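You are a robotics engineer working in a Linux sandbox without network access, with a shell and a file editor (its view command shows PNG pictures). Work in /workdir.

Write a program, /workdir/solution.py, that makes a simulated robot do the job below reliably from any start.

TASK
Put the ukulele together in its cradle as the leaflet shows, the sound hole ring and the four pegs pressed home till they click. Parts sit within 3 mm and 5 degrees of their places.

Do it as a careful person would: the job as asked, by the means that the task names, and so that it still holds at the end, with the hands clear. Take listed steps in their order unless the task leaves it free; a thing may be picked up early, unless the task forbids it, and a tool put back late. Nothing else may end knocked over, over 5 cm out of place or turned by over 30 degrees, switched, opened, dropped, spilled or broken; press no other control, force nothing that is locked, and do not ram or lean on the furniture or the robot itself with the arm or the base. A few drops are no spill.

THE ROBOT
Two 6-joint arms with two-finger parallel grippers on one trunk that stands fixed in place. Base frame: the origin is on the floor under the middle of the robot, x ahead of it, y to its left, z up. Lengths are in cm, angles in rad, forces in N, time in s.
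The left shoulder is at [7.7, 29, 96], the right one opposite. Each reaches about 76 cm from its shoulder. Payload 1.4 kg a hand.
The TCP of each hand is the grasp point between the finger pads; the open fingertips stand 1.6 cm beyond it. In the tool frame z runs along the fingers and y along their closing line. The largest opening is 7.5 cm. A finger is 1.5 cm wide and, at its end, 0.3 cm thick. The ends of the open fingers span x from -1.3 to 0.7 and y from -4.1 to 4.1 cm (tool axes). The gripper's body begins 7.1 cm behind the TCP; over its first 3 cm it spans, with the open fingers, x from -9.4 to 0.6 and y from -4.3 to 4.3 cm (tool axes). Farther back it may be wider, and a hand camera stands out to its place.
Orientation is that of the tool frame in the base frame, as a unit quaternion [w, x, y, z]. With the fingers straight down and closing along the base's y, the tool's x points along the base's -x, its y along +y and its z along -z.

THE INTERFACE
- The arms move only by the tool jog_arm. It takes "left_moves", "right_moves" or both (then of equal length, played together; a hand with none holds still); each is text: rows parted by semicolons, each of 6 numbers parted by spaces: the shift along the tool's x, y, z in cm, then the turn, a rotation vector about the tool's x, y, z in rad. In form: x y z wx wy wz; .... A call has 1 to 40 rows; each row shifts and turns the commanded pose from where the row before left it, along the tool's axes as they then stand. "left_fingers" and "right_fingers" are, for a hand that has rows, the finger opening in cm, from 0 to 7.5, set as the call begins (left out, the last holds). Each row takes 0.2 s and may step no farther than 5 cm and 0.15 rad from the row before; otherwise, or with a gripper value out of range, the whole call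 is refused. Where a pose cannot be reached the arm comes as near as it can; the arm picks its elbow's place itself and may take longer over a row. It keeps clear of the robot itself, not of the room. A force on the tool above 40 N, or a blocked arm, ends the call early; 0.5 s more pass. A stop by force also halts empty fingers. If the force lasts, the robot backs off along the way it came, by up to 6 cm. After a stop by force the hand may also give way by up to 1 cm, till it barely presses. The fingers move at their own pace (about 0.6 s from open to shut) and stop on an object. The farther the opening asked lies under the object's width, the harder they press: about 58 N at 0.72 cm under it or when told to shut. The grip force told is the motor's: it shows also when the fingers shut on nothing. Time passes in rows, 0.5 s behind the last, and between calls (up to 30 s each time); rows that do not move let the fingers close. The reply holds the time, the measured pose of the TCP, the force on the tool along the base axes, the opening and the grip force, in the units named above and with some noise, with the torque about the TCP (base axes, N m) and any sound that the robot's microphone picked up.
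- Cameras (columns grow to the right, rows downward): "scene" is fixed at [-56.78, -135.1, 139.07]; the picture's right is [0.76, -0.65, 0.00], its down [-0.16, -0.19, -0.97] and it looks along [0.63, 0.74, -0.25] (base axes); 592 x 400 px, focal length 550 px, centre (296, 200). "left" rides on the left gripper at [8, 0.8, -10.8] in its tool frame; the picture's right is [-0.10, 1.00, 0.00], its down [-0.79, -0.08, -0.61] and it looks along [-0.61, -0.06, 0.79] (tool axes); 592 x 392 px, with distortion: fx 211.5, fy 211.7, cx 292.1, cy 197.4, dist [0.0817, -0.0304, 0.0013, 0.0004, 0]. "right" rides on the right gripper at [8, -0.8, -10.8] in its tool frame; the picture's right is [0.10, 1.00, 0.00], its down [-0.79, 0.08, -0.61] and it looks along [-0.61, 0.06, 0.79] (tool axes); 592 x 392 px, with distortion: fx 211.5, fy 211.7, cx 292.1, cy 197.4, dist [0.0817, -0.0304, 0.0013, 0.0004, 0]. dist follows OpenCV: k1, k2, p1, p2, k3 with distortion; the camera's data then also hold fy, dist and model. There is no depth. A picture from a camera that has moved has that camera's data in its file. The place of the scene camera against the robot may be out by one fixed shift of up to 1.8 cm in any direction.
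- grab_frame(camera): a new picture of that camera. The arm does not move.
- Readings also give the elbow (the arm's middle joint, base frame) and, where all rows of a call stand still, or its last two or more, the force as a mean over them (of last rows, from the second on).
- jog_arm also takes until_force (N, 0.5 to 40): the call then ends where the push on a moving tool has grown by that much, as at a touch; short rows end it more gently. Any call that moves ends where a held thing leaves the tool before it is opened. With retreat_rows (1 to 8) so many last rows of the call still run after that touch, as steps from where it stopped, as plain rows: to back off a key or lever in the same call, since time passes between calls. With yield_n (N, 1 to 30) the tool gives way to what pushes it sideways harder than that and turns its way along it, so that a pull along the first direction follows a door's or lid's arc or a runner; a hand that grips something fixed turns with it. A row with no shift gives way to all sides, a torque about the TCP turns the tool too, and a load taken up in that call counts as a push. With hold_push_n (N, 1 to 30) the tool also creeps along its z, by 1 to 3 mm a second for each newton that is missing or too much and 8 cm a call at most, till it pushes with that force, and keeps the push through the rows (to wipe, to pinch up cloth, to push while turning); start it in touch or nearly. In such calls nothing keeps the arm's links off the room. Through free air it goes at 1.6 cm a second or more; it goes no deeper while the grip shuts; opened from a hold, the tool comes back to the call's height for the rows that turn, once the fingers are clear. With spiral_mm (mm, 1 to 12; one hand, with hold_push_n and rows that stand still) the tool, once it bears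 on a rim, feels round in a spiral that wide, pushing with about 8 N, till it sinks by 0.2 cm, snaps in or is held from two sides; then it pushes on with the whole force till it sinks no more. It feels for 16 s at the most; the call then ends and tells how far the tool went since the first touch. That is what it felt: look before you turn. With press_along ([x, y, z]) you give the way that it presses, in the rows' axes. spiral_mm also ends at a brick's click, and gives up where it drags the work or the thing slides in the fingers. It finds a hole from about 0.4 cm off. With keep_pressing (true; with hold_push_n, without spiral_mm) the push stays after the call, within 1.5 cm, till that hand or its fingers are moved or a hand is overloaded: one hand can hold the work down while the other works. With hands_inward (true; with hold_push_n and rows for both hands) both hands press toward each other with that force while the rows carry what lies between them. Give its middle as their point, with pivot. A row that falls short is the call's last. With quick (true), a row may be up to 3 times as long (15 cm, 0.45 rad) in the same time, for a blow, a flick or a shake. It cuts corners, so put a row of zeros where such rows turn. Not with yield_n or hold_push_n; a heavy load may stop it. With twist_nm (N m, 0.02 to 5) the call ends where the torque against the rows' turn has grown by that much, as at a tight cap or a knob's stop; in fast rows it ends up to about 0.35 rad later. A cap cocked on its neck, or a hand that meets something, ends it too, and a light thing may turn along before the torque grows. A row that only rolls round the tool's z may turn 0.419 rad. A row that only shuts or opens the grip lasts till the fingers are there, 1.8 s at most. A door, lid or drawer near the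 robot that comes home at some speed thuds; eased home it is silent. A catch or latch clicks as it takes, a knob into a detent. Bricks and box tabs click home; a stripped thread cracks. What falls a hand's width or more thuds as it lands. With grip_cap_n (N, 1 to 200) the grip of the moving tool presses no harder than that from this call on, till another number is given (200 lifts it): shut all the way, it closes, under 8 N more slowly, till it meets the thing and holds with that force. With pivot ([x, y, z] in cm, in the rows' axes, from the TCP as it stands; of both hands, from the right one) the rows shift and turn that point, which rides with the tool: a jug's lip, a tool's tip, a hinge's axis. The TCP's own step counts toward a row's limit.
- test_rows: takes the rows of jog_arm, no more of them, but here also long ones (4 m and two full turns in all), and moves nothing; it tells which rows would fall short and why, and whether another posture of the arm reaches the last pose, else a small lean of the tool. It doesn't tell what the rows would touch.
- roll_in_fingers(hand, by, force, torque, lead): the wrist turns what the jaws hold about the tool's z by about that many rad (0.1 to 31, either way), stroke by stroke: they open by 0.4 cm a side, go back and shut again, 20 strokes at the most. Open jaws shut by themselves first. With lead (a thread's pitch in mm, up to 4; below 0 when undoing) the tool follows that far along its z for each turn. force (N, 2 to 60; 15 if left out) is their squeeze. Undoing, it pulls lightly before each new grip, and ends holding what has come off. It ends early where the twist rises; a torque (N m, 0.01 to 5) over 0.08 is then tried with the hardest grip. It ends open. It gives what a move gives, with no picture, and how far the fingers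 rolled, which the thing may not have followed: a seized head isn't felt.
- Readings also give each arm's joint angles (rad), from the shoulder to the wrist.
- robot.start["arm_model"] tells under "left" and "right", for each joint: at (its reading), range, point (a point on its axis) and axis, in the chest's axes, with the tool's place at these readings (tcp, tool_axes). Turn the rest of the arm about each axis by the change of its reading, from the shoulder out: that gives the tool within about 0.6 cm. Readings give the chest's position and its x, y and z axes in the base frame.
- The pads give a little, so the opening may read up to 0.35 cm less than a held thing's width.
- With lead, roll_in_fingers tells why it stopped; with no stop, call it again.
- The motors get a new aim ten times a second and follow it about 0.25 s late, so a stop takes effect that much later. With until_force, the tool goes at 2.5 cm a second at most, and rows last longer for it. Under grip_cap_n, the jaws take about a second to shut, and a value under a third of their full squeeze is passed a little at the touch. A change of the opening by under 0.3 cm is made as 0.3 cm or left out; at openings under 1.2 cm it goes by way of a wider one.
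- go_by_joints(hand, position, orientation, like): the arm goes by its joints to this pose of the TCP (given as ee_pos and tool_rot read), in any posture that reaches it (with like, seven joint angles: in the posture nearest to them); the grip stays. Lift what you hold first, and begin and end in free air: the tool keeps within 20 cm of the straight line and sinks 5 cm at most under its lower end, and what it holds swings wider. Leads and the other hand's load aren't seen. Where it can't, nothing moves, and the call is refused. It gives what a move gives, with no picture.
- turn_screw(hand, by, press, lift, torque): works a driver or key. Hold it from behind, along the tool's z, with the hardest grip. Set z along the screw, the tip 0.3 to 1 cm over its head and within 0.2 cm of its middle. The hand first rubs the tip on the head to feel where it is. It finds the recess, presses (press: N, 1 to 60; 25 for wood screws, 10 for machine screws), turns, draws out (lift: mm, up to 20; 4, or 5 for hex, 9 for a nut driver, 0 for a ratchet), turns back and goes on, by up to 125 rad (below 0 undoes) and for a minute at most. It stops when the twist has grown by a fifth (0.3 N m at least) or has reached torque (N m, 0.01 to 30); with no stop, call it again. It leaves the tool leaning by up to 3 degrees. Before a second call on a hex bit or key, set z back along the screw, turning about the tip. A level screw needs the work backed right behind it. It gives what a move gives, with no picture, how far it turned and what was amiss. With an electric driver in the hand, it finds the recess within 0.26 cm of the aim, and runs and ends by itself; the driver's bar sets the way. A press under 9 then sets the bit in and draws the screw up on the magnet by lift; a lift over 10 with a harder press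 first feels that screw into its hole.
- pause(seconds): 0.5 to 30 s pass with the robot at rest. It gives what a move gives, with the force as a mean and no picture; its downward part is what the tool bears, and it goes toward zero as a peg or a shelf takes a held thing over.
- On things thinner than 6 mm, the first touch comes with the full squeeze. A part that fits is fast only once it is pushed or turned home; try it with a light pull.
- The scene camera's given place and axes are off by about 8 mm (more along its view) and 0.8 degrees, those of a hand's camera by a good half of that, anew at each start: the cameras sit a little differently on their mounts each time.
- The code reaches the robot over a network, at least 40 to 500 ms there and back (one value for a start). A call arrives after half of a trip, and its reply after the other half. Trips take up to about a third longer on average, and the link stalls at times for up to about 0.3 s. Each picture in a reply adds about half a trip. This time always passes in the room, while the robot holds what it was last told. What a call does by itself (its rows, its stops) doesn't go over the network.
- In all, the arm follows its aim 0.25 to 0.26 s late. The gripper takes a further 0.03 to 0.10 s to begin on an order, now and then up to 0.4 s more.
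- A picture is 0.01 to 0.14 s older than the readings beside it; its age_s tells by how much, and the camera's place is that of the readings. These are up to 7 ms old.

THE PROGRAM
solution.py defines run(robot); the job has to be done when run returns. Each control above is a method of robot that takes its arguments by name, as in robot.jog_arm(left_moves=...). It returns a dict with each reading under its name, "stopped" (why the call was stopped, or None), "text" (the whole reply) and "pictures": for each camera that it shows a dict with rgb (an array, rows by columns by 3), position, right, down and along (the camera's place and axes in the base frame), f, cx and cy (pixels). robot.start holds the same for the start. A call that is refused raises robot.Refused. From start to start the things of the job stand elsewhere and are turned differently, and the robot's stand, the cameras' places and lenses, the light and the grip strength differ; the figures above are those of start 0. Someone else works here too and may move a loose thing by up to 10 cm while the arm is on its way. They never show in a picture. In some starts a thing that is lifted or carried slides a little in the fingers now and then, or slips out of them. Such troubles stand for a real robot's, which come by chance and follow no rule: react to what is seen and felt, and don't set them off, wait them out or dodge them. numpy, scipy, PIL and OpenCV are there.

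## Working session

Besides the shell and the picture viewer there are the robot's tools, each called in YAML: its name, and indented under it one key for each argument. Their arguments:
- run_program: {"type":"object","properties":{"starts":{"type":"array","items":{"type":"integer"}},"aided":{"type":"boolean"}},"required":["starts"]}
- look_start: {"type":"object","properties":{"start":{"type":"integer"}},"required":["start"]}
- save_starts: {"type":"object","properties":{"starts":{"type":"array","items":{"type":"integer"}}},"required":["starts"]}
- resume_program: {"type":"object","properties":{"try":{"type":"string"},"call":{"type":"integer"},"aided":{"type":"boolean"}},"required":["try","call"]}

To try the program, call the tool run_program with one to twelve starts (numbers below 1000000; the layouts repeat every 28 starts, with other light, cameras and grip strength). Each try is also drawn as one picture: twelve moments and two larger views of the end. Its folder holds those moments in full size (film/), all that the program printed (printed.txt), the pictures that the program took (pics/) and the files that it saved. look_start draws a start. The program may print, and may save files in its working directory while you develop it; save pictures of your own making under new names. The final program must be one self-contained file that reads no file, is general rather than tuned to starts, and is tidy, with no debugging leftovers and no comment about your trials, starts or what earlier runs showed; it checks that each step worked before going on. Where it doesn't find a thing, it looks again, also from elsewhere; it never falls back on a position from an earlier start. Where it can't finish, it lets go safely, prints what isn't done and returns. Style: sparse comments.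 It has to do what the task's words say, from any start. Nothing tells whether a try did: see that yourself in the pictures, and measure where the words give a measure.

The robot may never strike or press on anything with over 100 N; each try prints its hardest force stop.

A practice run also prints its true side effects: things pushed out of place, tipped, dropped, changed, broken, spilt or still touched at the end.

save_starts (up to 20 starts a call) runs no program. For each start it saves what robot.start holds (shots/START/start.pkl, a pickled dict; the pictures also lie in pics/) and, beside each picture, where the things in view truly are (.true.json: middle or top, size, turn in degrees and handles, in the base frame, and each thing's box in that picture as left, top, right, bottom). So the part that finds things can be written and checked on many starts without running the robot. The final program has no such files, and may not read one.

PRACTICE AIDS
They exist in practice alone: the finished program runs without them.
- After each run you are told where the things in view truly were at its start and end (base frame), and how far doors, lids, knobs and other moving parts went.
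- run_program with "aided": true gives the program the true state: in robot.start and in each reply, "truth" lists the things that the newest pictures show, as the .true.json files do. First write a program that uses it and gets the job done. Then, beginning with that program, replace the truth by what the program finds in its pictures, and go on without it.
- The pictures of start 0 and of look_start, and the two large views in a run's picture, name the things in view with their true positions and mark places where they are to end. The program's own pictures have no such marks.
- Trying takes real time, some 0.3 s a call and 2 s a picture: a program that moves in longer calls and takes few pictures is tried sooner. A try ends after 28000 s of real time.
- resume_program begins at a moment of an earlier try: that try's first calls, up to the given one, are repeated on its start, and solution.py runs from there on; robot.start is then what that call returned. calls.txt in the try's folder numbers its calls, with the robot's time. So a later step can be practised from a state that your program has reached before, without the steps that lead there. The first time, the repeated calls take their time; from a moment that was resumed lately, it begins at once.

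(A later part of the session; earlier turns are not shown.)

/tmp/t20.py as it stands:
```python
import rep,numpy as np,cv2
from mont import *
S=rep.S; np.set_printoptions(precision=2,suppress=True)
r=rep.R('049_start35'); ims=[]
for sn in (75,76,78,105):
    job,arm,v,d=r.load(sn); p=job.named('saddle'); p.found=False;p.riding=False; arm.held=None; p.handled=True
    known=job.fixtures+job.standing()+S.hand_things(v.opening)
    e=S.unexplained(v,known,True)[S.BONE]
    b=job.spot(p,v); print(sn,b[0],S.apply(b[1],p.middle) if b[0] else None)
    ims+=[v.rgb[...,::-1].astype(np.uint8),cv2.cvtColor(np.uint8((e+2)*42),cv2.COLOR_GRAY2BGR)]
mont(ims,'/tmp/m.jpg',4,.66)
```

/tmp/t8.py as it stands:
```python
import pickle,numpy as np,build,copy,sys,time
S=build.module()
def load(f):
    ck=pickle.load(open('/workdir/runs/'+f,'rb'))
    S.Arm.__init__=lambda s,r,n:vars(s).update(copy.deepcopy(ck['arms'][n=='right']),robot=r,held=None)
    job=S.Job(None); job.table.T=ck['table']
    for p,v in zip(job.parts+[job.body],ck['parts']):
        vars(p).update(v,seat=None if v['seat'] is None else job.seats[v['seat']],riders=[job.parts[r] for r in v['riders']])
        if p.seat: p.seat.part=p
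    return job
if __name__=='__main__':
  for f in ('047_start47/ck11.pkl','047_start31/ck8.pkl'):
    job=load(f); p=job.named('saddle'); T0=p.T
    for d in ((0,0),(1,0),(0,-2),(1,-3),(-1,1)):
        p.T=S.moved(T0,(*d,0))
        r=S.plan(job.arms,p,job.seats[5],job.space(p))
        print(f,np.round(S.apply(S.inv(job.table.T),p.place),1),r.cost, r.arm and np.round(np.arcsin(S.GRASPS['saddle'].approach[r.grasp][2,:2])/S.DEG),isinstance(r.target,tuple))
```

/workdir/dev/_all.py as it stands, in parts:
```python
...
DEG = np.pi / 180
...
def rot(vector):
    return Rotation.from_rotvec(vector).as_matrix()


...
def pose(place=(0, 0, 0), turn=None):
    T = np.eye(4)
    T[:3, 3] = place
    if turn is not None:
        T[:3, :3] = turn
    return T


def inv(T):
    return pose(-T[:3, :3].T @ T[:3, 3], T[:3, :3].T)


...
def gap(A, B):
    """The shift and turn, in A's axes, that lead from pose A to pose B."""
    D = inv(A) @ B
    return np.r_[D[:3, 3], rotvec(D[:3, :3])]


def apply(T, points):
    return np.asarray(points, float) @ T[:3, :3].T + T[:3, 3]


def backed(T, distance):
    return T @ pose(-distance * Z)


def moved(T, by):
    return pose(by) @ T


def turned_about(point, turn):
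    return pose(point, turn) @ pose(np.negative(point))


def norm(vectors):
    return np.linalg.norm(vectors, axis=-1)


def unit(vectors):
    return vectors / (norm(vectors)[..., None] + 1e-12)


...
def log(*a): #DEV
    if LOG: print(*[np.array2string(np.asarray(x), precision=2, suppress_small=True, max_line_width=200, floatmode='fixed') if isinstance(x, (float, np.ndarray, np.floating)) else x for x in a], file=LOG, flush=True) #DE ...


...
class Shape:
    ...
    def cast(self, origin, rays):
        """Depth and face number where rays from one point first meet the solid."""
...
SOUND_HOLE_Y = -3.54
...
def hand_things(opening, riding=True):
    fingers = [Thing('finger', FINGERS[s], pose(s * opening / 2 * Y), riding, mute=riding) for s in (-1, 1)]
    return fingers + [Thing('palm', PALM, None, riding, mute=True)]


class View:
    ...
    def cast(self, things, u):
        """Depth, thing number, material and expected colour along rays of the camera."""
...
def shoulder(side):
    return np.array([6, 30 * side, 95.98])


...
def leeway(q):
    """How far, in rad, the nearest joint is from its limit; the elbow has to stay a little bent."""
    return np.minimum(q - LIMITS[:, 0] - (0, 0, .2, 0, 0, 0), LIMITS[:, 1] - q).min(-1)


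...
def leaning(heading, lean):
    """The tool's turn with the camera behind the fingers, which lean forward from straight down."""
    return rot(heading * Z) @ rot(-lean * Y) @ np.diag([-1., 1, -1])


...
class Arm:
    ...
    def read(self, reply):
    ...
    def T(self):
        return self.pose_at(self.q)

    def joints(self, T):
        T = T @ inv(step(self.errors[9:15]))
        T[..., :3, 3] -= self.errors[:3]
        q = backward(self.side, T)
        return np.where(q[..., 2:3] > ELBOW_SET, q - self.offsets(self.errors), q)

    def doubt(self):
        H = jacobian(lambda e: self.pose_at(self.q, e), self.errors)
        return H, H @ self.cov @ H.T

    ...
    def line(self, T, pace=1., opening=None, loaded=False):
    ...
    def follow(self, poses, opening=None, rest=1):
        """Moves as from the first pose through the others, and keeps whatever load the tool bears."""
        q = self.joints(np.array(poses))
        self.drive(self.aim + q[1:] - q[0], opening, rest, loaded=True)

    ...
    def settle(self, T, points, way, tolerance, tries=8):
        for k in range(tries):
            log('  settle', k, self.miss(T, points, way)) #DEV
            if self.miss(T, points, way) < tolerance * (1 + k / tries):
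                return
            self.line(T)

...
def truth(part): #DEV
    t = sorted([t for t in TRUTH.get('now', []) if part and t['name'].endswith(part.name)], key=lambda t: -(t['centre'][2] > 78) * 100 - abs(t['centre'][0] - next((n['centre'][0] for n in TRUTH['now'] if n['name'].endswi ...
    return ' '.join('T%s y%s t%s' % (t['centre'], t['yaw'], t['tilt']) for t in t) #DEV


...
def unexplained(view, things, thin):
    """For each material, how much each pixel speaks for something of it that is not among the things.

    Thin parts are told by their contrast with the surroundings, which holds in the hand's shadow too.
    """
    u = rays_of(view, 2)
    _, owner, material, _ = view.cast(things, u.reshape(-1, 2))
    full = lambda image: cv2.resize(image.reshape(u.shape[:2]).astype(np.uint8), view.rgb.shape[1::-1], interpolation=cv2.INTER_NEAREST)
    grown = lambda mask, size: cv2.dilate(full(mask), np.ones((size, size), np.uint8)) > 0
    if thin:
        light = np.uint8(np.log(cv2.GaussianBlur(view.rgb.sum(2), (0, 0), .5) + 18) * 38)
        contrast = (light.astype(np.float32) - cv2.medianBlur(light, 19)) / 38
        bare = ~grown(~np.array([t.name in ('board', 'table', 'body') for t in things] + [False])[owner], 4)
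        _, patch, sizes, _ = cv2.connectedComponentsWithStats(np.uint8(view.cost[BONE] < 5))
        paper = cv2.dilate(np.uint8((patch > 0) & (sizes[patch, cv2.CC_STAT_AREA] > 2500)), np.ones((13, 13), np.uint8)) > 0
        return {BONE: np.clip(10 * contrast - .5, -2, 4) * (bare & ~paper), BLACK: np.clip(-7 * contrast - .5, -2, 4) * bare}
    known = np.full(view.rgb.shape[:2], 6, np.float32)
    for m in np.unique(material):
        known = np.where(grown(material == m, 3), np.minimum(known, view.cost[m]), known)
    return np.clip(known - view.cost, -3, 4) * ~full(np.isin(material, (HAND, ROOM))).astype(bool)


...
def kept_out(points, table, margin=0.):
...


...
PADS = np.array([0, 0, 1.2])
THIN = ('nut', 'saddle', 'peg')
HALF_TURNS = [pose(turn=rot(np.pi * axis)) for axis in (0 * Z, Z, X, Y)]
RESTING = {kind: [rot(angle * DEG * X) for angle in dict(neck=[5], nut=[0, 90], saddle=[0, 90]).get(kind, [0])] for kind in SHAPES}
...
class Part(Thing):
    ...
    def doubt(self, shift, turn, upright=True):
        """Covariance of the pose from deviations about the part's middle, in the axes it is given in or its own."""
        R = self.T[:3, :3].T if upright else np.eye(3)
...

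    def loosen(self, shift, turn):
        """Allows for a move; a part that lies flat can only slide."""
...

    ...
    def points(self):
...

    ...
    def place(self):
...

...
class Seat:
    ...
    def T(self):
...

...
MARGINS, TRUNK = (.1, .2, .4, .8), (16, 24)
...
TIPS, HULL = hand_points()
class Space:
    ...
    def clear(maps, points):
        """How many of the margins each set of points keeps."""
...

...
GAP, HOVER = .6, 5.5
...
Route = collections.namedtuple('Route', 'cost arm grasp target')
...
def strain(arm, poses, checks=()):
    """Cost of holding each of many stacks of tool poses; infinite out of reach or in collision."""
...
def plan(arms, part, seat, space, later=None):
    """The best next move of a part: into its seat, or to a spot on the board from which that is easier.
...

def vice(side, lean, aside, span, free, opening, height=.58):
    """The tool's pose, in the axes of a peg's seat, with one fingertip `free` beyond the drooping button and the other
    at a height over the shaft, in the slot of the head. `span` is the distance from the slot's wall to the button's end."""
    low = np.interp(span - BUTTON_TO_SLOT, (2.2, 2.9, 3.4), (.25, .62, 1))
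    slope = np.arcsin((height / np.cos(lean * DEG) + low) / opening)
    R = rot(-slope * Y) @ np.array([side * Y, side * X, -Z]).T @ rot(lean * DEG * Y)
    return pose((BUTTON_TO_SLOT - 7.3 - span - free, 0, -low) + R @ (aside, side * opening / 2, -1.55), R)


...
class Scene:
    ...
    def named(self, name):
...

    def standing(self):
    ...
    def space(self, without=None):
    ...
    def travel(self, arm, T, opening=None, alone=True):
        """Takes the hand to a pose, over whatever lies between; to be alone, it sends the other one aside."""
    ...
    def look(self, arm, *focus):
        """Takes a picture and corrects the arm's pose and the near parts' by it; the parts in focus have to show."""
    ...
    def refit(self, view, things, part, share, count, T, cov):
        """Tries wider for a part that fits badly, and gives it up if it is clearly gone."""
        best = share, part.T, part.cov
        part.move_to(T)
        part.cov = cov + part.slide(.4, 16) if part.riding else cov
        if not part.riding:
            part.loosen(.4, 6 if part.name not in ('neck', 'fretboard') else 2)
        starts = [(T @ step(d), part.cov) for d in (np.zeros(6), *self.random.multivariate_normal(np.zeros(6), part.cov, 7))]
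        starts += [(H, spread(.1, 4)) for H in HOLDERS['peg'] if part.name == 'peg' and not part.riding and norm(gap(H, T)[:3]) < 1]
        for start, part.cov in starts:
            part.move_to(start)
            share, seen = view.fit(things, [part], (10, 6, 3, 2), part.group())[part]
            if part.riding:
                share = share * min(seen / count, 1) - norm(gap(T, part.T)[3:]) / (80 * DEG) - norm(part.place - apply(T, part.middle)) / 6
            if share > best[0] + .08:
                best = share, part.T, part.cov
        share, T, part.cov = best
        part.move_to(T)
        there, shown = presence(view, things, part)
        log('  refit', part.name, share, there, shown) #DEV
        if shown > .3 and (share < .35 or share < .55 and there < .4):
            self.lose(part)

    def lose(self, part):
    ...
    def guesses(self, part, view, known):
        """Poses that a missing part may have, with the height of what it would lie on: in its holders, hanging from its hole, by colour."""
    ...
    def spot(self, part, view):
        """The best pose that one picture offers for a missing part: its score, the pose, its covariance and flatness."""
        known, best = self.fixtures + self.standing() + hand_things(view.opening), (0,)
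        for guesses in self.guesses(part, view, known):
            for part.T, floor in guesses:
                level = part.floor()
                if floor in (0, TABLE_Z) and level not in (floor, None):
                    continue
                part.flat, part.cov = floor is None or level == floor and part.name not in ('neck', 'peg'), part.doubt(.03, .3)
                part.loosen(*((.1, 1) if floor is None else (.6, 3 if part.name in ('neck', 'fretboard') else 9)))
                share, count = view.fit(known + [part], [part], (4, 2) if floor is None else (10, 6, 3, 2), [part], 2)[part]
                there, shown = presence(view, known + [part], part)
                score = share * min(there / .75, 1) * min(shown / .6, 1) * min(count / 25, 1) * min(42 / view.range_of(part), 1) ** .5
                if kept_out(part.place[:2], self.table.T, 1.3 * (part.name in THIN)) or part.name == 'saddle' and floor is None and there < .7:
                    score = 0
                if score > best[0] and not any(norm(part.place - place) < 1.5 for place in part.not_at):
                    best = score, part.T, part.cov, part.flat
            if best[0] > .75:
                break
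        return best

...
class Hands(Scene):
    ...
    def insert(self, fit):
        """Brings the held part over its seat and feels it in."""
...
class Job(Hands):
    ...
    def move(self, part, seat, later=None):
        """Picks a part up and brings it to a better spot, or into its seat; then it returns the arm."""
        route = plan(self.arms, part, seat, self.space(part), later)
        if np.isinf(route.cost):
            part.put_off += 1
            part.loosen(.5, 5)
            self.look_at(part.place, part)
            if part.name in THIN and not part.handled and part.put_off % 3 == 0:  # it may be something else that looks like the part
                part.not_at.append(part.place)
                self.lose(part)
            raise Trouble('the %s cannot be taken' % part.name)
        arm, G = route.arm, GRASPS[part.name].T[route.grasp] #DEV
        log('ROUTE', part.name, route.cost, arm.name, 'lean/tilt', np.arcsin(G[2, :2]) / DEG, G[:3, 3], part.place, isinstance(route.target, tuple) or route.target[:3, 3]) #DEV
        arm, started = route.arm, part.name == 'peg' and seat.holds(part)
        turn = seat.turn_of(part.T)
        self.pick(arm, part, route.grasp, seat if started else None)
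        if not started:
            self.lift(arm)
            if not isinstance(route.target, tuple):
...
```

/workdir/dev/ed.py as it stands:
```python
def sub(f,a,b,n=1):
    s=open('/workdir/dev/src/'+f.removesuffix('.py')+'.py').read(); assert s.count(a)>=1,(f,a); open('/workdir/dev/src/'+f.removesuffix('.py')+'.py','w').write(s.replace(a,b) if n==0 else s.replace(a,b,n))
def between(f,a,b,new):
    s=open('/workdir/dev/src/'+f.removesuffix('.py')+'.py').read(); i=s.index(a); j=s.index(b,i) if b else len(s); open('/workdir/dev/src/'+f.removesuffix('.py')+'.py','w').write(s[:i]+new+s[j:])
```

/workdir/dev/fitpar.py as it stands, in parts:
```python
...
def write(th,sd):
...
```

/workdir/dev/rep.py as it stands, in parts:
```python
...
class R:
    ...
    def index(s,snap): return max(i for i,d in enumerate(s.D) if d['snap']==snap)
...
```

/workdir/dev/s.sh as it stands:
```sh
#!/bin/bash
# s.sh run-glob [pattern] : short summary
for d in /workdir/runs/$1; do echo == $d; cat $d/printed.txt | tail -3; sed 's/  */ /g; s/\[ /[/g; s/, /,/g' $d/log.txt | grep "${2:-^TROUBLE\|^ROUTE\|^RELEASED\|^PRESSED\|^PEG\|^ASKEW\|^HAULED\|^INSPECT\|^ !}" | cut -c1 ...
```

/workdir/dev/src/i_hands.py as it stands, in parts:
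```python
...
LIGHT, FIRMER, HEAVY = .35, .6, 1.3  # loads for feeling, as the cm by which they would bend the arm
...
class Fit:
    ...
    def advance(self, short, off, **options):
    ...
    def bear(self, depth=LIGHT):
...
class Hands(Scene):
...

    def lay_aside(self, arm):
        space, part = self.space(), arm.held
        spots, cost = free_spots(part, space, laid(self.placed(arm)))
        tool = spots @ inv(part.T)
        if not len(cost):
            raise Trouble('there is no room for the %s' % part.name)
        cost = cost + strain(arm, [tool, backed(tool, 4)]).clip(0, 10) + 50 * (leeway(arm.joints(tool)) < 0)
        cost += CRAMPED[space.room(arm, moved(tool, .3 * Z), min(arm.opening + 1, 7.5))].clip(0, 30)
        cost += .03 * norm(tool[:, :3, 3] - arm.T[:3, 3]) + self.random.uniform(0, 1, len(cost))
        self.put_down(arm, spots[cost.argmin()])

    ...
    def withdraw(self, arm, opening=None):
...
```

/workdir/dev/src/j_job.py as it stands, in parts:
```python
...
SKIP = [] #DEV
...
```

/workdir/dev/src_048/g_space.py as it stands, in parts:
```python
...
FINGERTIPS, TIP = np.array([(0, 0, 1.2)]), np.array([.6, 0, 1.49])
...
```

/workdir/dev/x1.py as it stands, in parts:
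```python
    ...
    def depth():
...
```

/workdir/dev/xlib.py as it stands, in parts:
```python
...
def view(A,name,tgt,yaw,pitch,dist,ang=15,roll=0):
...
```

View /tmp/m.jpg

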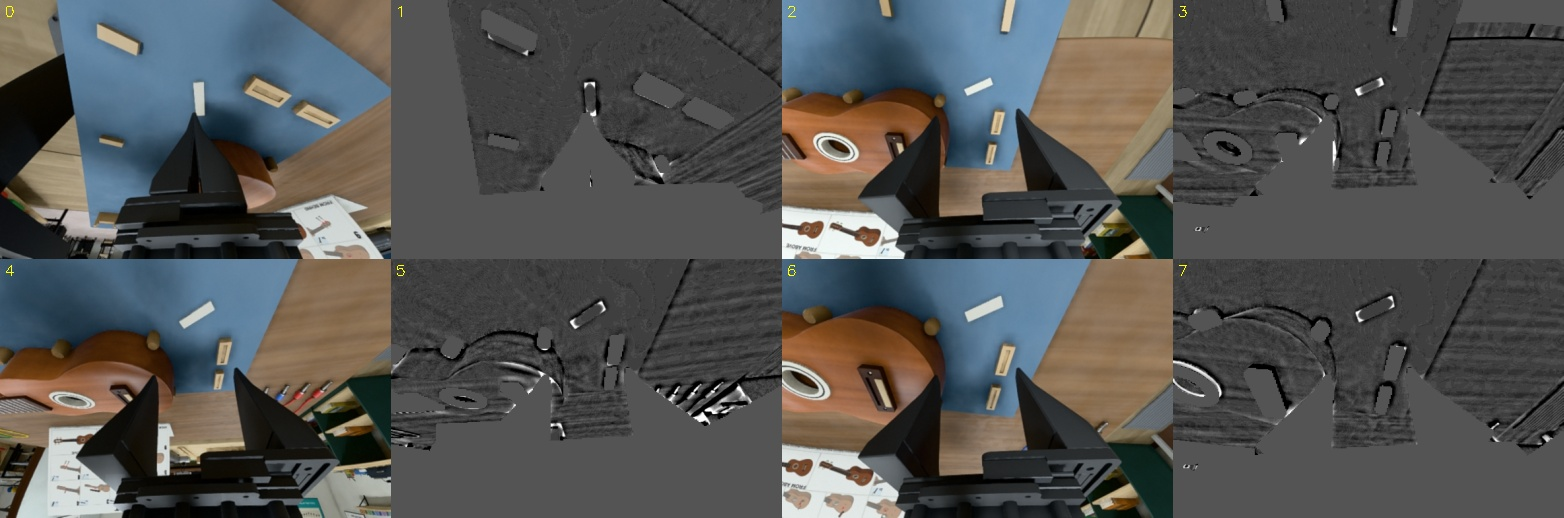

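```bash
cd /workdir/dev && export PYTHONPATH=.:$PYTHONPATH && python - <<'E'
from ed import sub
sub('e_find',"""        contrast = (light.astype(np.float32) - cv2.medianBlur(light, 19)) / 38
""","""        contrast = [(light.astype(np.float32) - cv2.medianBlur(light, size)) / 38 for size in (19, 49)]
        brighter, darker = np.maximum(contrast[0], contrast[1] - .15), np.maximum(-contrast[0], -contrast[1] - .3)
""")
sub('e_find',"np.clip(10 * contrast - .5, -2, 4)","np.clip(10 * brighter - .5, -2, 4)")
sub('e_find',"np.clip(-7 * contrast - .5, -2, 4)","np.clip(7 * darker - .5, -2, 4)")
sub('h_scene',"""                if kept_out(part.place[:2], self.table.T, 1.3 * (part.name in THIN)) or part.name == 'saddle' and floor is None and there < .7:
""","""                mimicked = there < .7 if floor is None else norm(part.place[:2] - (0, SOUND_HOLE_Y)) < 2.4  # by its holder or by the ring
                if kept_out(part.place[:2], self.table.T, 1.3 * (part.name in THIN)) or part.name == 'saddle' and mimicked:
""")
sub('h_scene',"""        for start, part.cov in starts:
""","""        if part.name in STRIPS and not part.riding and T[2, 2] > .9 and T[2, 3] < .3:
            for side in (-1, 1):
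                part.T = T @ turned_about(side * part.shape.high[1] * Y, rot(-side * np.pi / 2 * X))
                starts.append((part.T, part.doubt((.3, .3, .03), (.3, .3, 6))))
        for start, part.cov in starts:
""")
sub('f_parts',"THIN = ('nut', 'saddle', 'peg')\n","STRIPS, THIN = ('nut', 'saddle'), ('nut', 'saddle', 'peg')\n")
sub('g_space',"""def vice(""",'''def plan_drag(arms, part, space):
    """The arm, the pose with its shut fingertips on a strip, and the shift that draws the strip toward the shoulder."""
    top, best = part.place + (part.points[:, 2].max() - part.place[2]) * Z, (np.inf,)
    for arm in arms:
        inward = unit((shoulder(arm.side) + arm.errors[:3] - top) * (1, 1, 0))
        shifts = np.outer(np.arange(1, 8), inward)
        free = np.cumprod(space.clear(space.fine, part.points + shifts[:, None] + .15 * Z) == len(MARGINS)).sum()
        along = part.T[:3, 0] * np.sign(part.T[:3, 0] @ inward)
        options = [(rot(np.arctan2(*-inward[1::-1]) * Z) @ rot(-lean * DEG * Y) @ rot(twist * DEG * Z) @ leaning(0, 0), d, lean / 60 + d)
                   for lean in range(20, 70, 5) for twist in range(-90, 91, 15) for d in (0, .7, 1.4)]
        tips = [TIPS[:, :3] @ R.T for R, _, _ in options]
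        poses = np.array([pose(top + d * along - p[p[:, 2] < p[:, 2].min() + .12].mean(0), R) for (R, d, _), p in zip(options, tips)])
        ends = moved(poses, free * inward)
        costs = np.array([cost for *_, cost in options]) + strain(arm, [poses, moved(poses, 1.2 * Z), backed(poses, HOVER), ends],
                                                                 [(space, T, 0) for T in (poses, ends)])
        if free > 1 and costs.min() < best[0]:
            best = costs.min(), arm, poses[costs.argmin()], free * inward
    return best[1:]


def vice(''')
E
python /tmp/t20.py; cat > /tmp/t21.py <<'E'
import sys; sys.path.insert(0,'/tmp')
from t8 import *
np.set_printoptions(precision=2,suppress=True)
job=load('049_start74/ck10.pkl'); p=job.named('saddle'); T0=p.T; sp=job.space(p)
for d in (-4,-3,-2,-1,0,1,2,3,4,5,6):
    p.T=S.moved(T0,(d,0,0))
    r=S.plan(job.arms,p,job.seats[5],sp); g=S.plan_drag(job.arms,p,sp)
    print(d,round(r.cost,1),g and (g[0].name,g[1][:3,2],g[1][:3,1],g[1][:3,3]-p.place,g[2],S.leeway(g[0].joints(g[1]))))
import rep
r=rep.R('049_start35'); S=rep.S; S.log=print
for sn in (72,73,74):
    job,arm,v,d=r.load(sn); p=job.named('saddle'); job.look(arm,p); print(p.place,p.T[2,:3])
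E
python /tmp/t21.py
```

```text
75 1.0 [-9.31 16.37  0.16]
76 1.0 [-9.5  16.33  0.16]
78 0.6051358691547414 [ -1.31 -11.52   7.1 ]
105 1.0 [-9.84 16.75  0.14]
-4 inf ('left', array([ 0.71,  0.02, -0.71]), array([-0.71, -0.02, -0.71]), array([-0.87, -0.  ,  1.1 ]), array([-7. , -0.2,  0. ]), np.float64(0.47770019371450306))
-3 inf ('left', array([ 0.71,  0.02, -0.71]), array([-0.71, -0.02, -0.71]), array([-0.87, -0.  ,  1.1 ]), array([-7. , -0.2,  0. ]), np.float64(0.3483930815103105))
-2 inf ('left', array([ 0.77,  0.02, -0.64]), array([0.64, 0.02, 0.77]), array([-0.97, -0.05,  1.02]), array([-7. , -0.2,  0. ]), np.float64(0.38874102496828317))
-1 inf ('left', array([ 0.77,  0.02, -0.64]), array([0.64, 0.02, 0.77]), array([-0.97, -0.05,  1.02]), array([-7.  , -0.19,  0.  ]), np.float64(0.23451145679069324))
0 inf ('left', array([ 0.82,  0.02, -0.57]), array([-0.57, -0.02, -0.82]), array([-1.07, -0.01,  0.93]), array([-7.  , -0.19,  0.  ]), np.float64(0.26788911178659586))
1 inf ('left', array([ 0.87,  0.02, -0.5 ]), array([-0.5 , -0.01, -0.87]), array([-1.16, -0.01,  0.83]), array([-7.  , -0.19,  0.  ]), np.float64(0.2492646549028648))
2 inf ('left', array([ 0.87,  0.02, -0.5 ]), array([0.5 , 0.01, 0.87]), array([-1.78,  0.27,  0.83]), array([-7.  , -0.18,  0.  ]), np.float64(0.17418650347581016))
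3 inf ('left', array([ 0.87,  0.02, -0.5 ]), array([0.5 , 0.01, 0.87]), array([-2.41,  0.59,  0.82]), array([-7.  , -0.18,  0.  ]), np.float64(0.08859561172430125))
4 inf ()
5 inf ()
6 inf ()
look left 0.7584308327598066 [-0.1  -0.01  0.04 -0.   -0.08 -0.03] body 1.00 25 saddle 0.44 38
  refit saddle 1.0 1.4383606410050436 1.0
[-9.34 16.4   0.15] [-0.  1.  0.]
look left 0.8325259515570931 [ 0.    0.17  0.02 -0.34 -0.31  0.42] body 0.88 41 saddle 0.39 43
  refit saddle 1.0 0.8524848882509035 1.0
[-9.35 16.52  0.23] [0.   1.   0.01]
look left 0.8355529820497971 [ 0.01  0.03 -0.06 -0.01 -0.14  0.02] body 0.96 27 saddle 0.56 33
  refit saddle 1.0 0.8491527800122258 0.9352914180816888
[-9.39 16.53  0.22] [ 0.   -1.   -0.01]
```

```bash
cd /workdir/dev && export PYTHONPATH=.:$PYTHONPATH && cat > /tmp/t21.py <<'E'
import sys; sys.path.insert(0,'/tmp')
from t8 import *
np.set_printoptions(precision=2,suppress=True)
job=load('049_start74/ck10.pkl'); p=job.named('saddle'); T0=p.T; sp=job.space(p)
for d in (-12,-10,-8,-7,-6,-5,-4):
  row=[]
  for yaw in (0,30,60,90,120,150):
    p.T=S.moved(S.turned_about(S.apply(T0,p.middle),S.rot(yaw*S.DEG*S.Z))@T0,(d,0,0))
    r=S.plan(job.arms,p,job.seats[5],sp); row.append(round(r.cost,1))
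  print(d,row)
import rep
r=rep.R('049_start35'); S=rep.S
job,arm,v,d=r.load(78); p=job.named('saddle'); p.found=False;p.riding=False; arm.held=None; p.handled=True
known=job.fixtures+job.standing()+S.hand_things(v.opening)
for g in job.guesses(p,v,known):
    for T,f in g: print(f,S.apply(T,p.middle),T[2,:3])
    print()
import cv2
e=S.unexplained(v,known,True)[S.BONE]
cv2.imwrite('/tmp/m.jpg',np.hstack([v.rgb[...,::-1].astype(np.uint8),cv2.cvtColor(np.uint8((e+2)*42),cv2.COLOR_GRAY2BGR)]))
E
python /tmp/t21.py | head -40; ./s.sh '04[1-9]*' 'HAUL spare\|FOUND saddle' 100
```

```text
-12 [np.float64(12.2), np.float64(12.1), np.float64(6.0), np.float64(4.8), np.float64(6.1), np.float64(13.7)]
-10 [np.float64(12.3), np.float64(12.2), np.float64(13.7), np.float64(4.8), np.float64(6.1), np.float64(13.8)]
-8 [np.float64(12.6), np.float64(12.7), np.float64(14.1), np.float64(4.8), np.float64(6.1), np.float64(7.0)]
-7 [np.float64(12.9), np.float64(13.7), np.float64(14.0), np.float64(5.0), np.float64(5.5), np.float64(6.9)]
-6 [np.float64(14.4), np.float64(13.7), np.float64(14.1), np.float64(6.3), np.float64(5.5), np.float64(7.2)]
-5 [np.float64(15.1), np.float64(13.3), np.float64(15.7), inf, np.float64(5.8), inf]
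-4 [inf, inf, inf, np.float64(7.2), inf, inf]
None [ 4.  20.5  1.3] [0. 0. 1.]


0 [6.2  8.8  0.55] [0. 0. 1.]
0 [4.8  9.   0.55] [0. 0. 1.]
0 [14.   -4.2   0.55] [0. 0. 1.]
0 [4.6  9.2  0.55] [0. 0. 1.]
0 [7.1  8.54 0.15] [0. 1. 0.]
0 [7.61 8.48 0.15] [0. 1. 0.]
0 [3.25 5.98 0.15] [0. 1. 0.]
0 [6.   8.65 0.15] [0. 1. 0.]
-0.9 [ 6.2   8.6  -0.35] [0. 0. 1.]
-0.9 [ 7.6   8.4  -0.35] [0. 0. 1.]
-0.9 [15.6  -5.2  -0.35] [0. 0. 1.]
-0.9 [ 5.8   8.8  -0.35] [0. 0. 1.]
-0.9 [ 8.5   8.14 -0.75] [0. 1. 0.]
-0.9 [ 8.61  8.28 -0.75] [0. 1. 0.]
-0.9 [ 7.2   8.25 -0.75] [0. 1. 0.]
-0.9 [ 4.45  5.38 -0.75] [0. 1. 0.]

5.6 [-1.8  -1.6   6.15] [0. 0. 1.]
5.6 [ 0.   -2.2   6.15] [0. 0. 1.]
5.6 [-0.4  -2.    6.15] [0. 0. 1.]
5.6 [-2.2  -2.4   6.15] [0. 0. 1.]
5.6 [ 1.73 -3.68  5.75] [0. 1. 0.]
5.6 [  1.85 -17.42   5.75] [0. 1. 0.]
5.6 [-0.08 -3.12  5.75] [0. 1. 0.]
5.6 [ 1.88 -3.52  5.75] [0. 1. 0.]
6.16 [ -1.4  -11.6    6.71] [0. 0. 1.]
6.16 [ -1.4  -12.     6.71] [0. 0. 1.]
6.16 [ -0.8  -13.2    6.71] [0. 0. 1.]
6.16 [ -1.8  -10.8    6.71] [0. 0. 1.]
6.16 [  0.54 -14.1    6.31] [0. 1. 0.]
== /workdir/runs/041_start18
FOUND saddle True [11.60 15.61 0.43]
== /workdir/runs/041_start4
The ukulele is put together.
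FOUND saddle True [11.29 23.98 0.42]
== /workdir/runs/042_start20
Checking the work so far, since the peg cannot be pressed home
FOUND saddle True [6.74 15.91 0.57]
== /workdir/runs/042_start6
FOUND saddle True [13.48 12.05 -0.34]
== /workdir/runs/043_start12
FOUND saddle True [4.93 23.29 0.56]
== /workdir/runs/043_start21
FOUND saddle True [2.51 18.28 0.55]
== /workdir/runs/044_start12
FOUND saddle True [4.99 23.34 0.56]
== /workdir/runs/044_start21
FOUND saddle True [2.52 18.30 0.55]
== /workdir/runs/045_start12
The ukulele is put together.
FOUND saddle True [4.94 23.31 0.56]
HAUL spare (np.float64(-8.0),np.float64(-13.5)) 0.16
== /workdir/runs/045_start22
Checking the work so far, since the peg was not found
The ukulele is put together.
FOUND saddle True [8.68 21.25 0.56]
HAUL spare (np.float64(-14.0),np.float64(-20.0)) 0.16
== /workdir/runs/046_start42
The ukulele is put together.
FOUND saddle True [5.24 24.46 0.56]
HAUL spare (np.float64(-14.0),np.float64(-19.5)) 0.10
== /workdir/runs/046_start46
Checking the work so far, since the saddle cannot be taken
FOUND saddle True [15.04 -41.43 -0.77]
HAUL spare (np.float64(-14.0),np.float64(-20.0)) 0.17
== /workdir/runs/047_start31
Held up at 1319 s: the saddle cannot be put down there
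Held up at 1335 s: the saddle cannot be put down there
Held up at 1355 s: the saddle cannot be put down there
FOUND saddle True [10.36 17.89 -0.07]
HAUL spare (np.float64(-6.5),np.float64(-12.0)) 0.18
== /workdir/runs/047_start47
Held up at 1507 s: the saddle cannot be taken
Checking the work so far, since the saddle cannot be taken
Held up at 1611 s: the saddle cannot be taken
FOUND saddle True [13.36 6.38 -0.35]
HAUL spare (np.float64(-2.0),np.float64(-7.5)) 0.02
HAUL spare (np.float64(0.0),np.float64(-1.5)) 0.16
== /workdir/runs/048_start31
Held up at 287 s: the saddle is not where it was
Held up at 310 s: the saddle is not where it was
FOUND saddle True [10.93 17.54 -0.26]
HAUL spare (np.float64(-6.5),np.float64(-12.0)) 0.14
== /workdir/runs/048_start47
FOUND saddle True [13.65 7.67 -0.34]
HAUL spare (np.float64(-2.5),np.float64(-8.0)) 0.11
== /workdir/runs/049_start35
Checking the work so far, since the saddle was not found
Held up at 2219 s: the finger does not go into the slot
The ukulele is put together.
FOUND saddle False [14.44 8.17 -0.76]
HAUL spare (np.float64(-10.0),np.float64(-15.5)) 0.13
== /workdir/runs/049_start36
Held up at 778 s: the saddle lies otherwise than planned
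The ukulele is put together.
FOUND saddle True [9.03 25.21 0.53]
HAUL spare (np.float64(-5.0),np.float64(-10.5)) 0.12
== /workdir/runs/049_start44
The ukulele is put together.
FOUND saddle True [9.61 23.43 0.43]
HAUL spare (np.float64(-8.0),np.float64(-13.5)) 0.18
== /workdir/runs/049_start74
Checking the work so far, since the saddle cannot be taken
Held up at 1374 s: the saddle cannot be taken
Held up at 1380 s: the saddle cannot be taken
FOUND saddle True [12.79 15.38 -0.35]
HAUL spare (np.float64(-14.0),np.float64(-19.5)) 0.15
```

View /tmp/m.jpg

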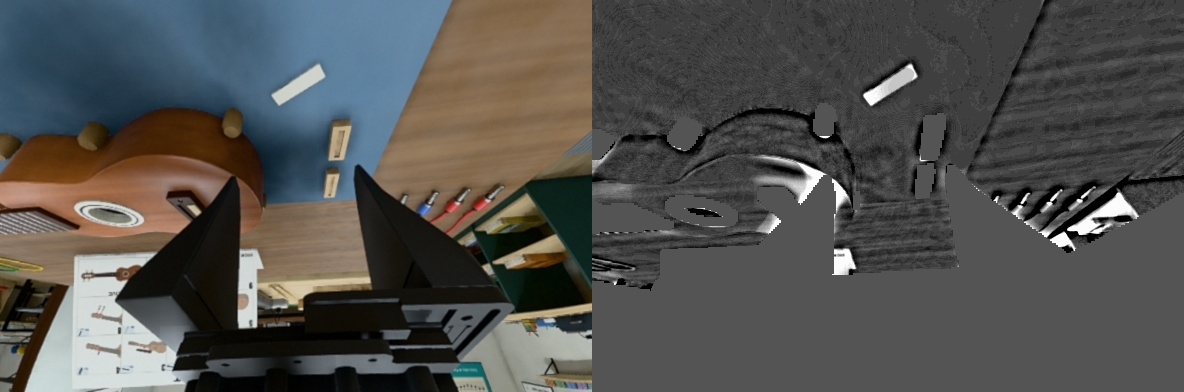

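```bash
cd /workdir/dev && export PYTHONPATH=.:$PYTHONPATH && python - <<'E'
from ed import sub
import re
sub('e_find',"    _, owner, material, _ = view.cast(things, u.reshape(-1, 2))\n    full","    depth, owner, material, _ = view.cast(things, u.reshape(-1, 2))\n    full")
sub('e_find',"""        bare = ~grown(~np.array([t.name in ('board', 'table', 'body') for t in things] + [False])[owner], 4)
""","""        height = apply(view.T @ view.mount, np.c_[u.reshape(-1, 2), np.ones(len(depth))] * depth.clip(0, 999)[:, None])[:, 2]
        bare = ~grown(~np.array([t.name in ('board', 'table', 'body') for t in things] + [False])[owner] | (height > 4), 4)
""")
s=open('src/g_space.py').read()
a=s.index('def plan_drag'); b=s.index('def vice(')
s=s[:a]+'''def plan_drag(arms, part, space):
    """The arm, its pose with the shut fingertips on a part, and a free shift that draws the part toward the shoulder."""
    top, best = part.place + (part.points[:, 2].max() - part.place[2]) * Z, (np.inf,)
    for arm in arms:
        inward = unit((shoulder(arm.side) + arm.errors[:3] - top) * (1, 1, 0))
        ways = np.array([rot(a * DEG * Z) @ inward for a in (0, 40, -40, 80, -80)])
        swept = part.points + .15 * Z + ways[:, None, None] * np.arange(1, 9)[:, None, None]
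        shifts = ways * np.cumprod(space.clear(space.fine, swept) == len(MARGINS), 1).sum(1)[:, None]
        shift, along = shifts[(norm(shifts) + shifts @ inward).argmax()], part.T[:3, 0] * np.sign(part.T[:3, 0] @ inward)
        leans, twists, offs = np.array(list(itertools.product(range(10, 70, 5), range(-90, 91, 15), (0, .7, 1.4)))).T
        turns = [leaning(np.arctan2(*-inward[1::-1]), lean * DEG) @ rot(twist * DEG * Z) for lean, twist in zip(leans, twists)]
        tips = [TIPS[:, :3] @ R.T for R in turns]
        poses = np.array([pose(top + d * along - p[p[:, 2] < p[:, 2].min() + .12].mean(0), R) for R, d, p in zip(turns, offs, tips)])
        costs = leans / 60 + offs + strain(arm, [poses, moved(poses, 1.2 * Z), backed(poses, HOVER), moved(poses, shift)],
                                           [(space, T, 0) for T in (poses, moved(poses, shift))])
        if norm(shift) > 1.5 and costs.min() < best[0]:
            best = costs.min(), arm, poses[costs.argmin()], shift
    return best[1:]


'''+s[b:]
open('src/g_space.py','w').write(s)
sub('i_hands',"""    def lay_aside(self, arm):
""",'''    def drag(self, part, arm, T, shift):
        """Draws a part that no grasp reaches over the table, under the shut fingertips."""
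        touch = inv(part.T) @ T
        self.travel(arm, backed(T, HOVER), 0)
        for distance in (HOVER, 2.5):
            arm.line(backed(T, distance))
            part.loosen(.2, 2)
            self.look(arm, part)
            T = pose((part.T @ touch)[:3, 3], T[:3, :3])
        arm.exit = 3 * unit(Z - T[:3, 2])
        arm.settle(moved(T, .8 * Z), FINGERTIPS, -Z, .08)
        arm.advance(T, FINGERTIPS, -Z, .4, .15, patience=.5, most=.7)
        arm.bear(FINGERTIPS[0], HEAVY)
        arm.follow([moved(arm.T, share * shift) for share in np.linspace(0, 1, 30)])
        log('DRAGGED', gap(T, arm.T), truth(part)) #DEV
        self.withdraw(arm)
        part.T, part.tried, part.handled = moved(part.T, shift), [], True
        self.lose(part)

    def lay_aside(self, arm):
''')
sub('j_job',"""            part.put_off += 1
            part.loosen(.5, 5)
""","""            part.put_off += 1
            slides = part.name in (*STRIPS, 'ring', 'bridge') and part.points[:, 2].min() < .3
            way = slides and (part.handled or part.put_off > 1) and plan_drag(self.arms, part, self.space(part))
            if way:
                return self.drag(part, *way)
            part.loosen(.5, 5)
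""")
E
python /tmp/t20.py; sed -n '/def withdraw/,/^$/p' src/i_hands.py; cat > /tmp/t21.py <<'E'
import sys; sys.path.insert(0,'/tmp')
from t8 import *
np.set_printoptions(precision=2,suppress=True)
job=load('049_start74/ck10.pkl'); p=job.named('saddle'); T0=p.T; sp=job.space(p)
for d in (-16,-4,0,1,2,3,4):
    p.T=S.moved(T0,(d,0,0)); t=time.time()
    g=S.plan_drag(job.arms,p,sp)
    print(d,time.time()-t,g and (g[0].name,g[1][:3,2],g[1][:3,1],g[1][:3,3]-p.place,g[2],S.leeway(g[0].joints(g[1]))))
E
python /tmp/t21.py; grep -n 'CHECKPOINT 9\|CHECKPOINT 8' ../runs/049_start74/log.txt
```

```text
75 1.0 [-9.31 16.37  0.16]
76 1.0 [-9.5  16.33  0.16]
78 1.0 [-9.05 16.47  0.19]
105 1.0 [-9.84 16.75  0.14]
    def withdraw(self, arm, opening=None):
        arm.relax()
        if arm.exit is not None:
            shift, arm.exit = arm.exit, None
            arm.retreat(moved(arm.T, shift), opening=opening)

-16 0.05382347106933594 ('left', array([ 0.42,  0.01, -0.91]), array([-0.03,  1.  ,  0.  ]), array([-0.07, -0.  ,  1.47]), array([-0.56, -3.96,  0.  ]), np.float64(0.5383908122286591))
-4 0.05090808868408203 ('left', array([ 0.71,  0.02, -0.71]), array([-0.71, -0.02, -0.71]), array([-0.87, -0.  ,  1.1 ]), array([-8.  , -0.23,  0.  ]), np.float64(0.47770019371450306))
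0 0.04633951187133789 ('left', array([ 0.82,  0.02, -0.57]), array([-0.57, -0.02, -0.82]), array([-1.07, -0.01,  0.93]), array([-8.  , -0.22,  0.  ]), np.float64(0.26788911178659586))
1 0.0469365119934082 ('left', array([ 0.87,  0.02, -0.5 ]), array([-0.5 , -0.01, -0.87]), array([-1.16, -0.01,  0.83]), array([-8.  , -0.21,  0.  ]), np.float64(0.2492646549028648))
2 0.04906654357910156 ('left', array([ 0.87,  0.02, -0.5 ]), array([0.5 , 0.01, 0.87]), array([-1.78,  0.27,  0.83]), array([-8.  , -0.21,  0.  ]), np.float64(0.17418650347581016))
3 0.04500603675842285 ('left', array([ 0.87,  0.02, -0.5 ]), array([0.5 , 0.01, 0.87]), array([-2.41,  0.59,  0.82]), array([-8.  , -0.21,  0.  ]), np.float64(0.08859561172430125))
4 0.04430270195007324 ()
1075:CHECKPOINT 8 done 5 call 971 pics 83 t 1783
1115:CHECKPOINT 9 done 5 call 1006 pics 90 t 1828
```

```bash
cd /workdir/dev && export PYTHONPATH=.:$PYTHONPATH && python - <<'E'
from ed import sub
sub('j_job',"""        if np.isinf(route.cost):
""","""        if 'force' in SKIP and part.name == 'saddle' and not part.handled: route, part.put_off = Route(np.inf, None, None, None), 1 #DEV
        if np.isinf(route.cost):
""")
E
sed -n '/    def assemble/,/    def finish/p' src/j_job.py; echo "{'all':dict(also=('body',),troubles=6,skip=('neck','fretboard','nut','ring','force'),stop=2)}" > cfg.txt; python build.py run_a.py
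```

```text
    def assemble(self):
        self.attempt(self.survey)
        self.attempt(self.bring_near)
        if not self.neck.seat:
            self.attempt(self.clear_neck_rest)
        for _ in range(8):
            try:
                for seat in self.seats:
                    if seat.kind in SKIP: continue #DEV
                    if not seat.part:
                        self.attempt(self.fill, seat, tries=4)
                self.attempt(self.straighten)
            except Trouble as trouble:
                print('Checking the work so far, since', trouble)
                self.attempt(self.recover)
            self.attempt(self.inspect)
            if all(seat.part for seat in self.seats) or max(arm.time for arm in self.arms) > PATIENCE:
                return

    def finish(self):
```

run_program:
  starts: [74,35,31,34]
  aided: true

```text
start 74: the program ran to its end; ended at 1005 s after 678 calls; force stops 0; side effects: none; picture: runs/050_start74/film.png
truly, at the start (base frame, cm): ukulele neck middle [46.5, -24.2, 77.2], turned -90.0 degrees; ukulele fretboard middle [45.0, 20.0, 76.0], turned -90.0 degrees; ebony string nut middle [59.5, 28.5, 76.2], turned -90.0 degrees; ukulele bridge middle [39.6, 12.2, 75.0], turned -178.0 degrees; sound hole ring middle [52.0, 34.5, 75.3], turned -165.0 degrees; friction peg middle [56.3, -40.0, 76.5], turned 0.0 degrees; friction peg middle [60.5, -40.0, 76.5], turned 0.0 degrees; friction peg middle [64.7, -40.0, 76.5], turned 0.0 degrees; friction peg middle [68.9, -40.0, 76.5], turned 0.0 degrees
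truly, at the end (base frame, cm): ukulele neck middle [26.8, -23.5, 77.2], turned -95.0 degrees; ukulele fretboard middle [29.3, 20.7, 76.0], turned -95.0 degrees; ukulele bridge middle [46.7, 12.3, 81.0], turned -95.0 degrees; bridge saddle middle [46.6, 11.8, 81.4], turned 84.0 degrees; friction peg middle [35.2, -40.1, 76.5], turned -4.0 degrees; friction peg middle [39.4, -40.5, 76.5], turned -4.0 degrees; friction peg middle [43.6, -40.9, 76.5], turned -4.0 degrees; friction peg middle [47.7, -41.2, 76.5], turned -4.0 degrees; ukulele body middle [46.2, 7.1, 78.0], turned -95.0 degrees; ukulele work board middle [38.4, -6.3, 76.9], turned -95.0 degrees; blue patch plug middle [65.5, 38.2, 74.7], turned -90.0 degrees; blue pedal lead middle [76.4, 40.3, 74.3]
Held up at 69 s: the bridge cannot be taken
Held up at 518 s: the saddle is not home
Held up at 751 s: the saddle is not home

start 35: the program ran to its end; ended at 441 s after 266 calls; force stops 0; side effects: none; picture: runs/050_start35/film.png
truly, at the start (base frame, cm): ukulele neck middle [46.5, -14.2, 77.2], turned -90.0 degrees; ukulele fretboard middle [45.0, 30.0, 76.0], turned -90.0 degrees; ebony string nut middle [59.5, 38.5, 76.2], turned -90.0 degrees; ukulele bridge middle [59.5, -0.4, 75.4], turned 11.0 degrees; sound hole ring middle [59.4, 43.9, 75.4], turned -155.0 degrees; friction peg middle [56.3, -30.0, 76.5], turned 0.0 degrees; friction peg middle [60.5, -30.0, 76.5], turned 0.0 degrees; friction peg middle [64.7, -30.0, 76.5], turned 0.0 degrees; friction peg middle [68.9, -30.0, 76.5], turned 0.0 degrees
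truly, at the end (base frame, cm): ukulele neck middle [30.6, -13.6, 77.2], turned -95.0 degrees; ukulele bridge middle [50.6, 22.0, 81.0], turned -95.0 degrees; bridge saddle middle [76.0, 23.9, 74.5], turned -12.0 degrees; friction peg middle [38.9, -30.3, 76.5], turned -4.0 degrees; friction peg middle [43.1, -30.6, 76.5], turned -5.0 degrees; friction peg middle [47.3, -31.0, 76.5], turned -4.0 degrees; friction peg middle [51.5, -31.4, 76.5], turned -4.0 degrees; ukulele body middle [50.1, 16.8, 78.0], turned -96.0 degrees; blue patch plug middle [65.5, 48.2, 74.7], turned -90.0 degrees; blue pedal lead middle [76.4, 50.3, 74.3]; blue patch plug middle [65.5, 52.4, 74.7], turned -90.0 degrees; ukulele kit leaflet middle [88.4, -4.0, 87.3], turned -100.0 degrees; ukulele work board middle [42.3, 3.6, 76.9], turned -96.0 degrees; red pedal lead middle [76.4, 58.7, 74.3]; guitar pickup leaflet middle [59.9, 40.2, 55.8], turned -90.0 degrees; patch chart middle [59.9, -2.3, 55.8], turned -90.0 degrees
Held up at 389 s: the saddle cannot be taken
Held up at 394 s: the saddle cannot be taken
Held up at 401 s: the saddle cannot be taken
Held up at 408 s: the saddle cannot be taken
Checking the work so far, since the saddle cannot be taken
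Held up at 427 s: the saddle cannot be taken
Held up at 434 s: the saddle cannot be taken

start 31: the program ran to its end; ended at 534 s after 313 calls; force stops 0; side effects: none; picture: runs/050_start31/film.png
truly, at the start (base frame, cm): ukulele neck middle [41.5, -24.2, 77.2], turned -90.0 degrees; ukulele fretboard middle [40.0, 20.0, 76.0], turned -90.0 degrees; ebony string nut middle [54.5, 28.5, 76.2], turned -90.0 degrees; ukulele bridge middle [48.0, -24.5, 75.4], turned -168.0 degrees; bridge saddle middle [69.4, 25.5, 74.1], turned 12.0 degrees; sound hole ring middle [54.6, 35.3, 75.1], turned -153.0 degrees; friction peg middle [51.3, -40.0, 76.5], turned 0.0 degrees; friction peg middle [55.5, -40.0, 76.5], turned 0.0 degrees; friction peg middle [59.7, -40.0, 76.5], turned 0.0 degrees; friction peg middle [63.9, -40.0, 76.5], turned 0.0 degrees; blue patch plug middle [60.5, 42.4, 74.7], turned -90.0 degrees; red patch plug middle [60.5, 46.6, 74.7], turned -90.0 degrees; blue patch plug middle [60.5, 38.2, 74.7], turned -90.0 degrees; red patch plug middle [60.5, 50.8, 74.7], turned -90.0 degrees; yellow patch plug middle [60.5, -50.2, 74.7], turned -90.0 degrees; yellow patch plug middle [60.5, -54.4, 74.7], turned -90.0 degrees
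truly, at the end (base frame, cm): ukulele neck middle [29.1, -23.7, 77.2], turned -95.0 degrees; ukulele fretboard middle [31.3, 20.5, 76.0], turned -95.0 degrees; ukulele bridge middle [48.8, 12.2, 81.0], turned -96.0 degrees; bridge saddle middle [48.8, 11.7, 81.4], turned 85.0 degrees; friction peg middle [37.7, -40.2, 76.5], turned -4.0 degrees; friction peg middle [41.9, -40.6, 76.5], turned -4.0 degrees; friction peg middle [46.1, -40.9, 76.5], turned -4.0 degrees; friction peg middle [50.2, -41.2, 76.5], turned -4.0 degrees; ukulele body middle [48.3, 7.1, 78.0], turned -96.0 degrees; ukulele work board middle [40.6, -6.4, 76.9], turned -95.0 degrees; blue patch plug middle [60.5, 38.2, 74.7], turned -90.0 degrees; ukulele kit leaflet middle [83.3, -5.0, 87.3], turned -92.0 degrees; blue pedal lead middle [71.4, 40.3, 74.3]; patch chart middle [54.9, -12.3, 55.8], turned -90.0 degrees

start 34: the program ran to its end; ended at 597 s after 349 calls; force stops 0; side effects: none; picture: runs/050_start34/film.png
truly, at the start (base frame, cm): ukulele neck middle [41.5, -24.2, 77.2], turned -90.0 degrees; ukulele fretboard middle [40.0, 20.0, 76.0], turned -90.0 degrees; ebony string nut middle [54.5, 28.5, 76.2], turned -90.0 degrees; ukulele bridge middle [51.8, -19.5, 75.4], turned 150.0 degrees; sound hole ring middle [43.3, 4.6, 75.4], turned 98.0 degrees; friction peg middle [51.3, -40.0, 76.5], turned 0.0 degrees; friction peg middle [55.5, -40.0, 76.5], turned 0.0 degrees; friction peg middle [59.7, -40.0, 76.5], turned 0.0 degrees; friction peg middle [63.9, -40.0, 76.5], turned 0.0 degrees; blue patch plug middle [60.5, 42.4, 74.7], turned -90.0 degrees; red patch plug middle [60.5, 46.6, 74.7], turned -90.0 degrees; blue patch plug middle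 [60.5, 38.2, 74.7], turned -90.0 degrees; red patch plug middle [60.5, 50.8, 74.7], turned -90.0 degrees; yellow patch plug middle [60.5, -50.2, 74.7], turned -90.0 degrees; yellow patch plug middle [60.5, -54.4, 74.7], turned -90.0 degrees
truly, at the end (base frame, cm): ukulele neck middle [29.7, -23.8, 77.2], turned -94.0 degrees; ukulele fretboard middle [31.7, 20.4, 76.0], turned -95.0 degrees; ebony string nut middle [46.8, 27.7, 76.2], turned -94.0 degrees; ukulele bridge middle [49.3, 12.2, 81.0], turned -95.0 degrees; bridge saddle middle [49.3, 11.7, 81.4], turned -95.0 degrees; sound hole ring middle [33.8, 4.8, 75.4], turned 94.0 degrees; friction peg middle [38.4, -40.3, 76.5], turned -4.0 degrees; friction peg middle [42.6, -40.6, 76.5], turned -4.0 degrees; friction peg middle [46.8, -40.9, 76.5], turned -4.0 degrees; friction peg middle [50.9, -41.3, 76.5], turned -4.0 degrees; ukulele body middle [48.8, 7.0, 78.0], turned -95.0 degrees; ukulele work board middle [41.1, -6.5, 76.9], turned -94.0 degrees; blue patch plug middle [60.5, 38.2, 74.7], turned -90.0 degrees; ukulele kit leaflet middle [83.1, -7.4, 87.3], turned -92.0 degrees; blue pedal lead middle [71.4, 40.3, 74.3]
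Held up at 434 s: the saddle was missed
```

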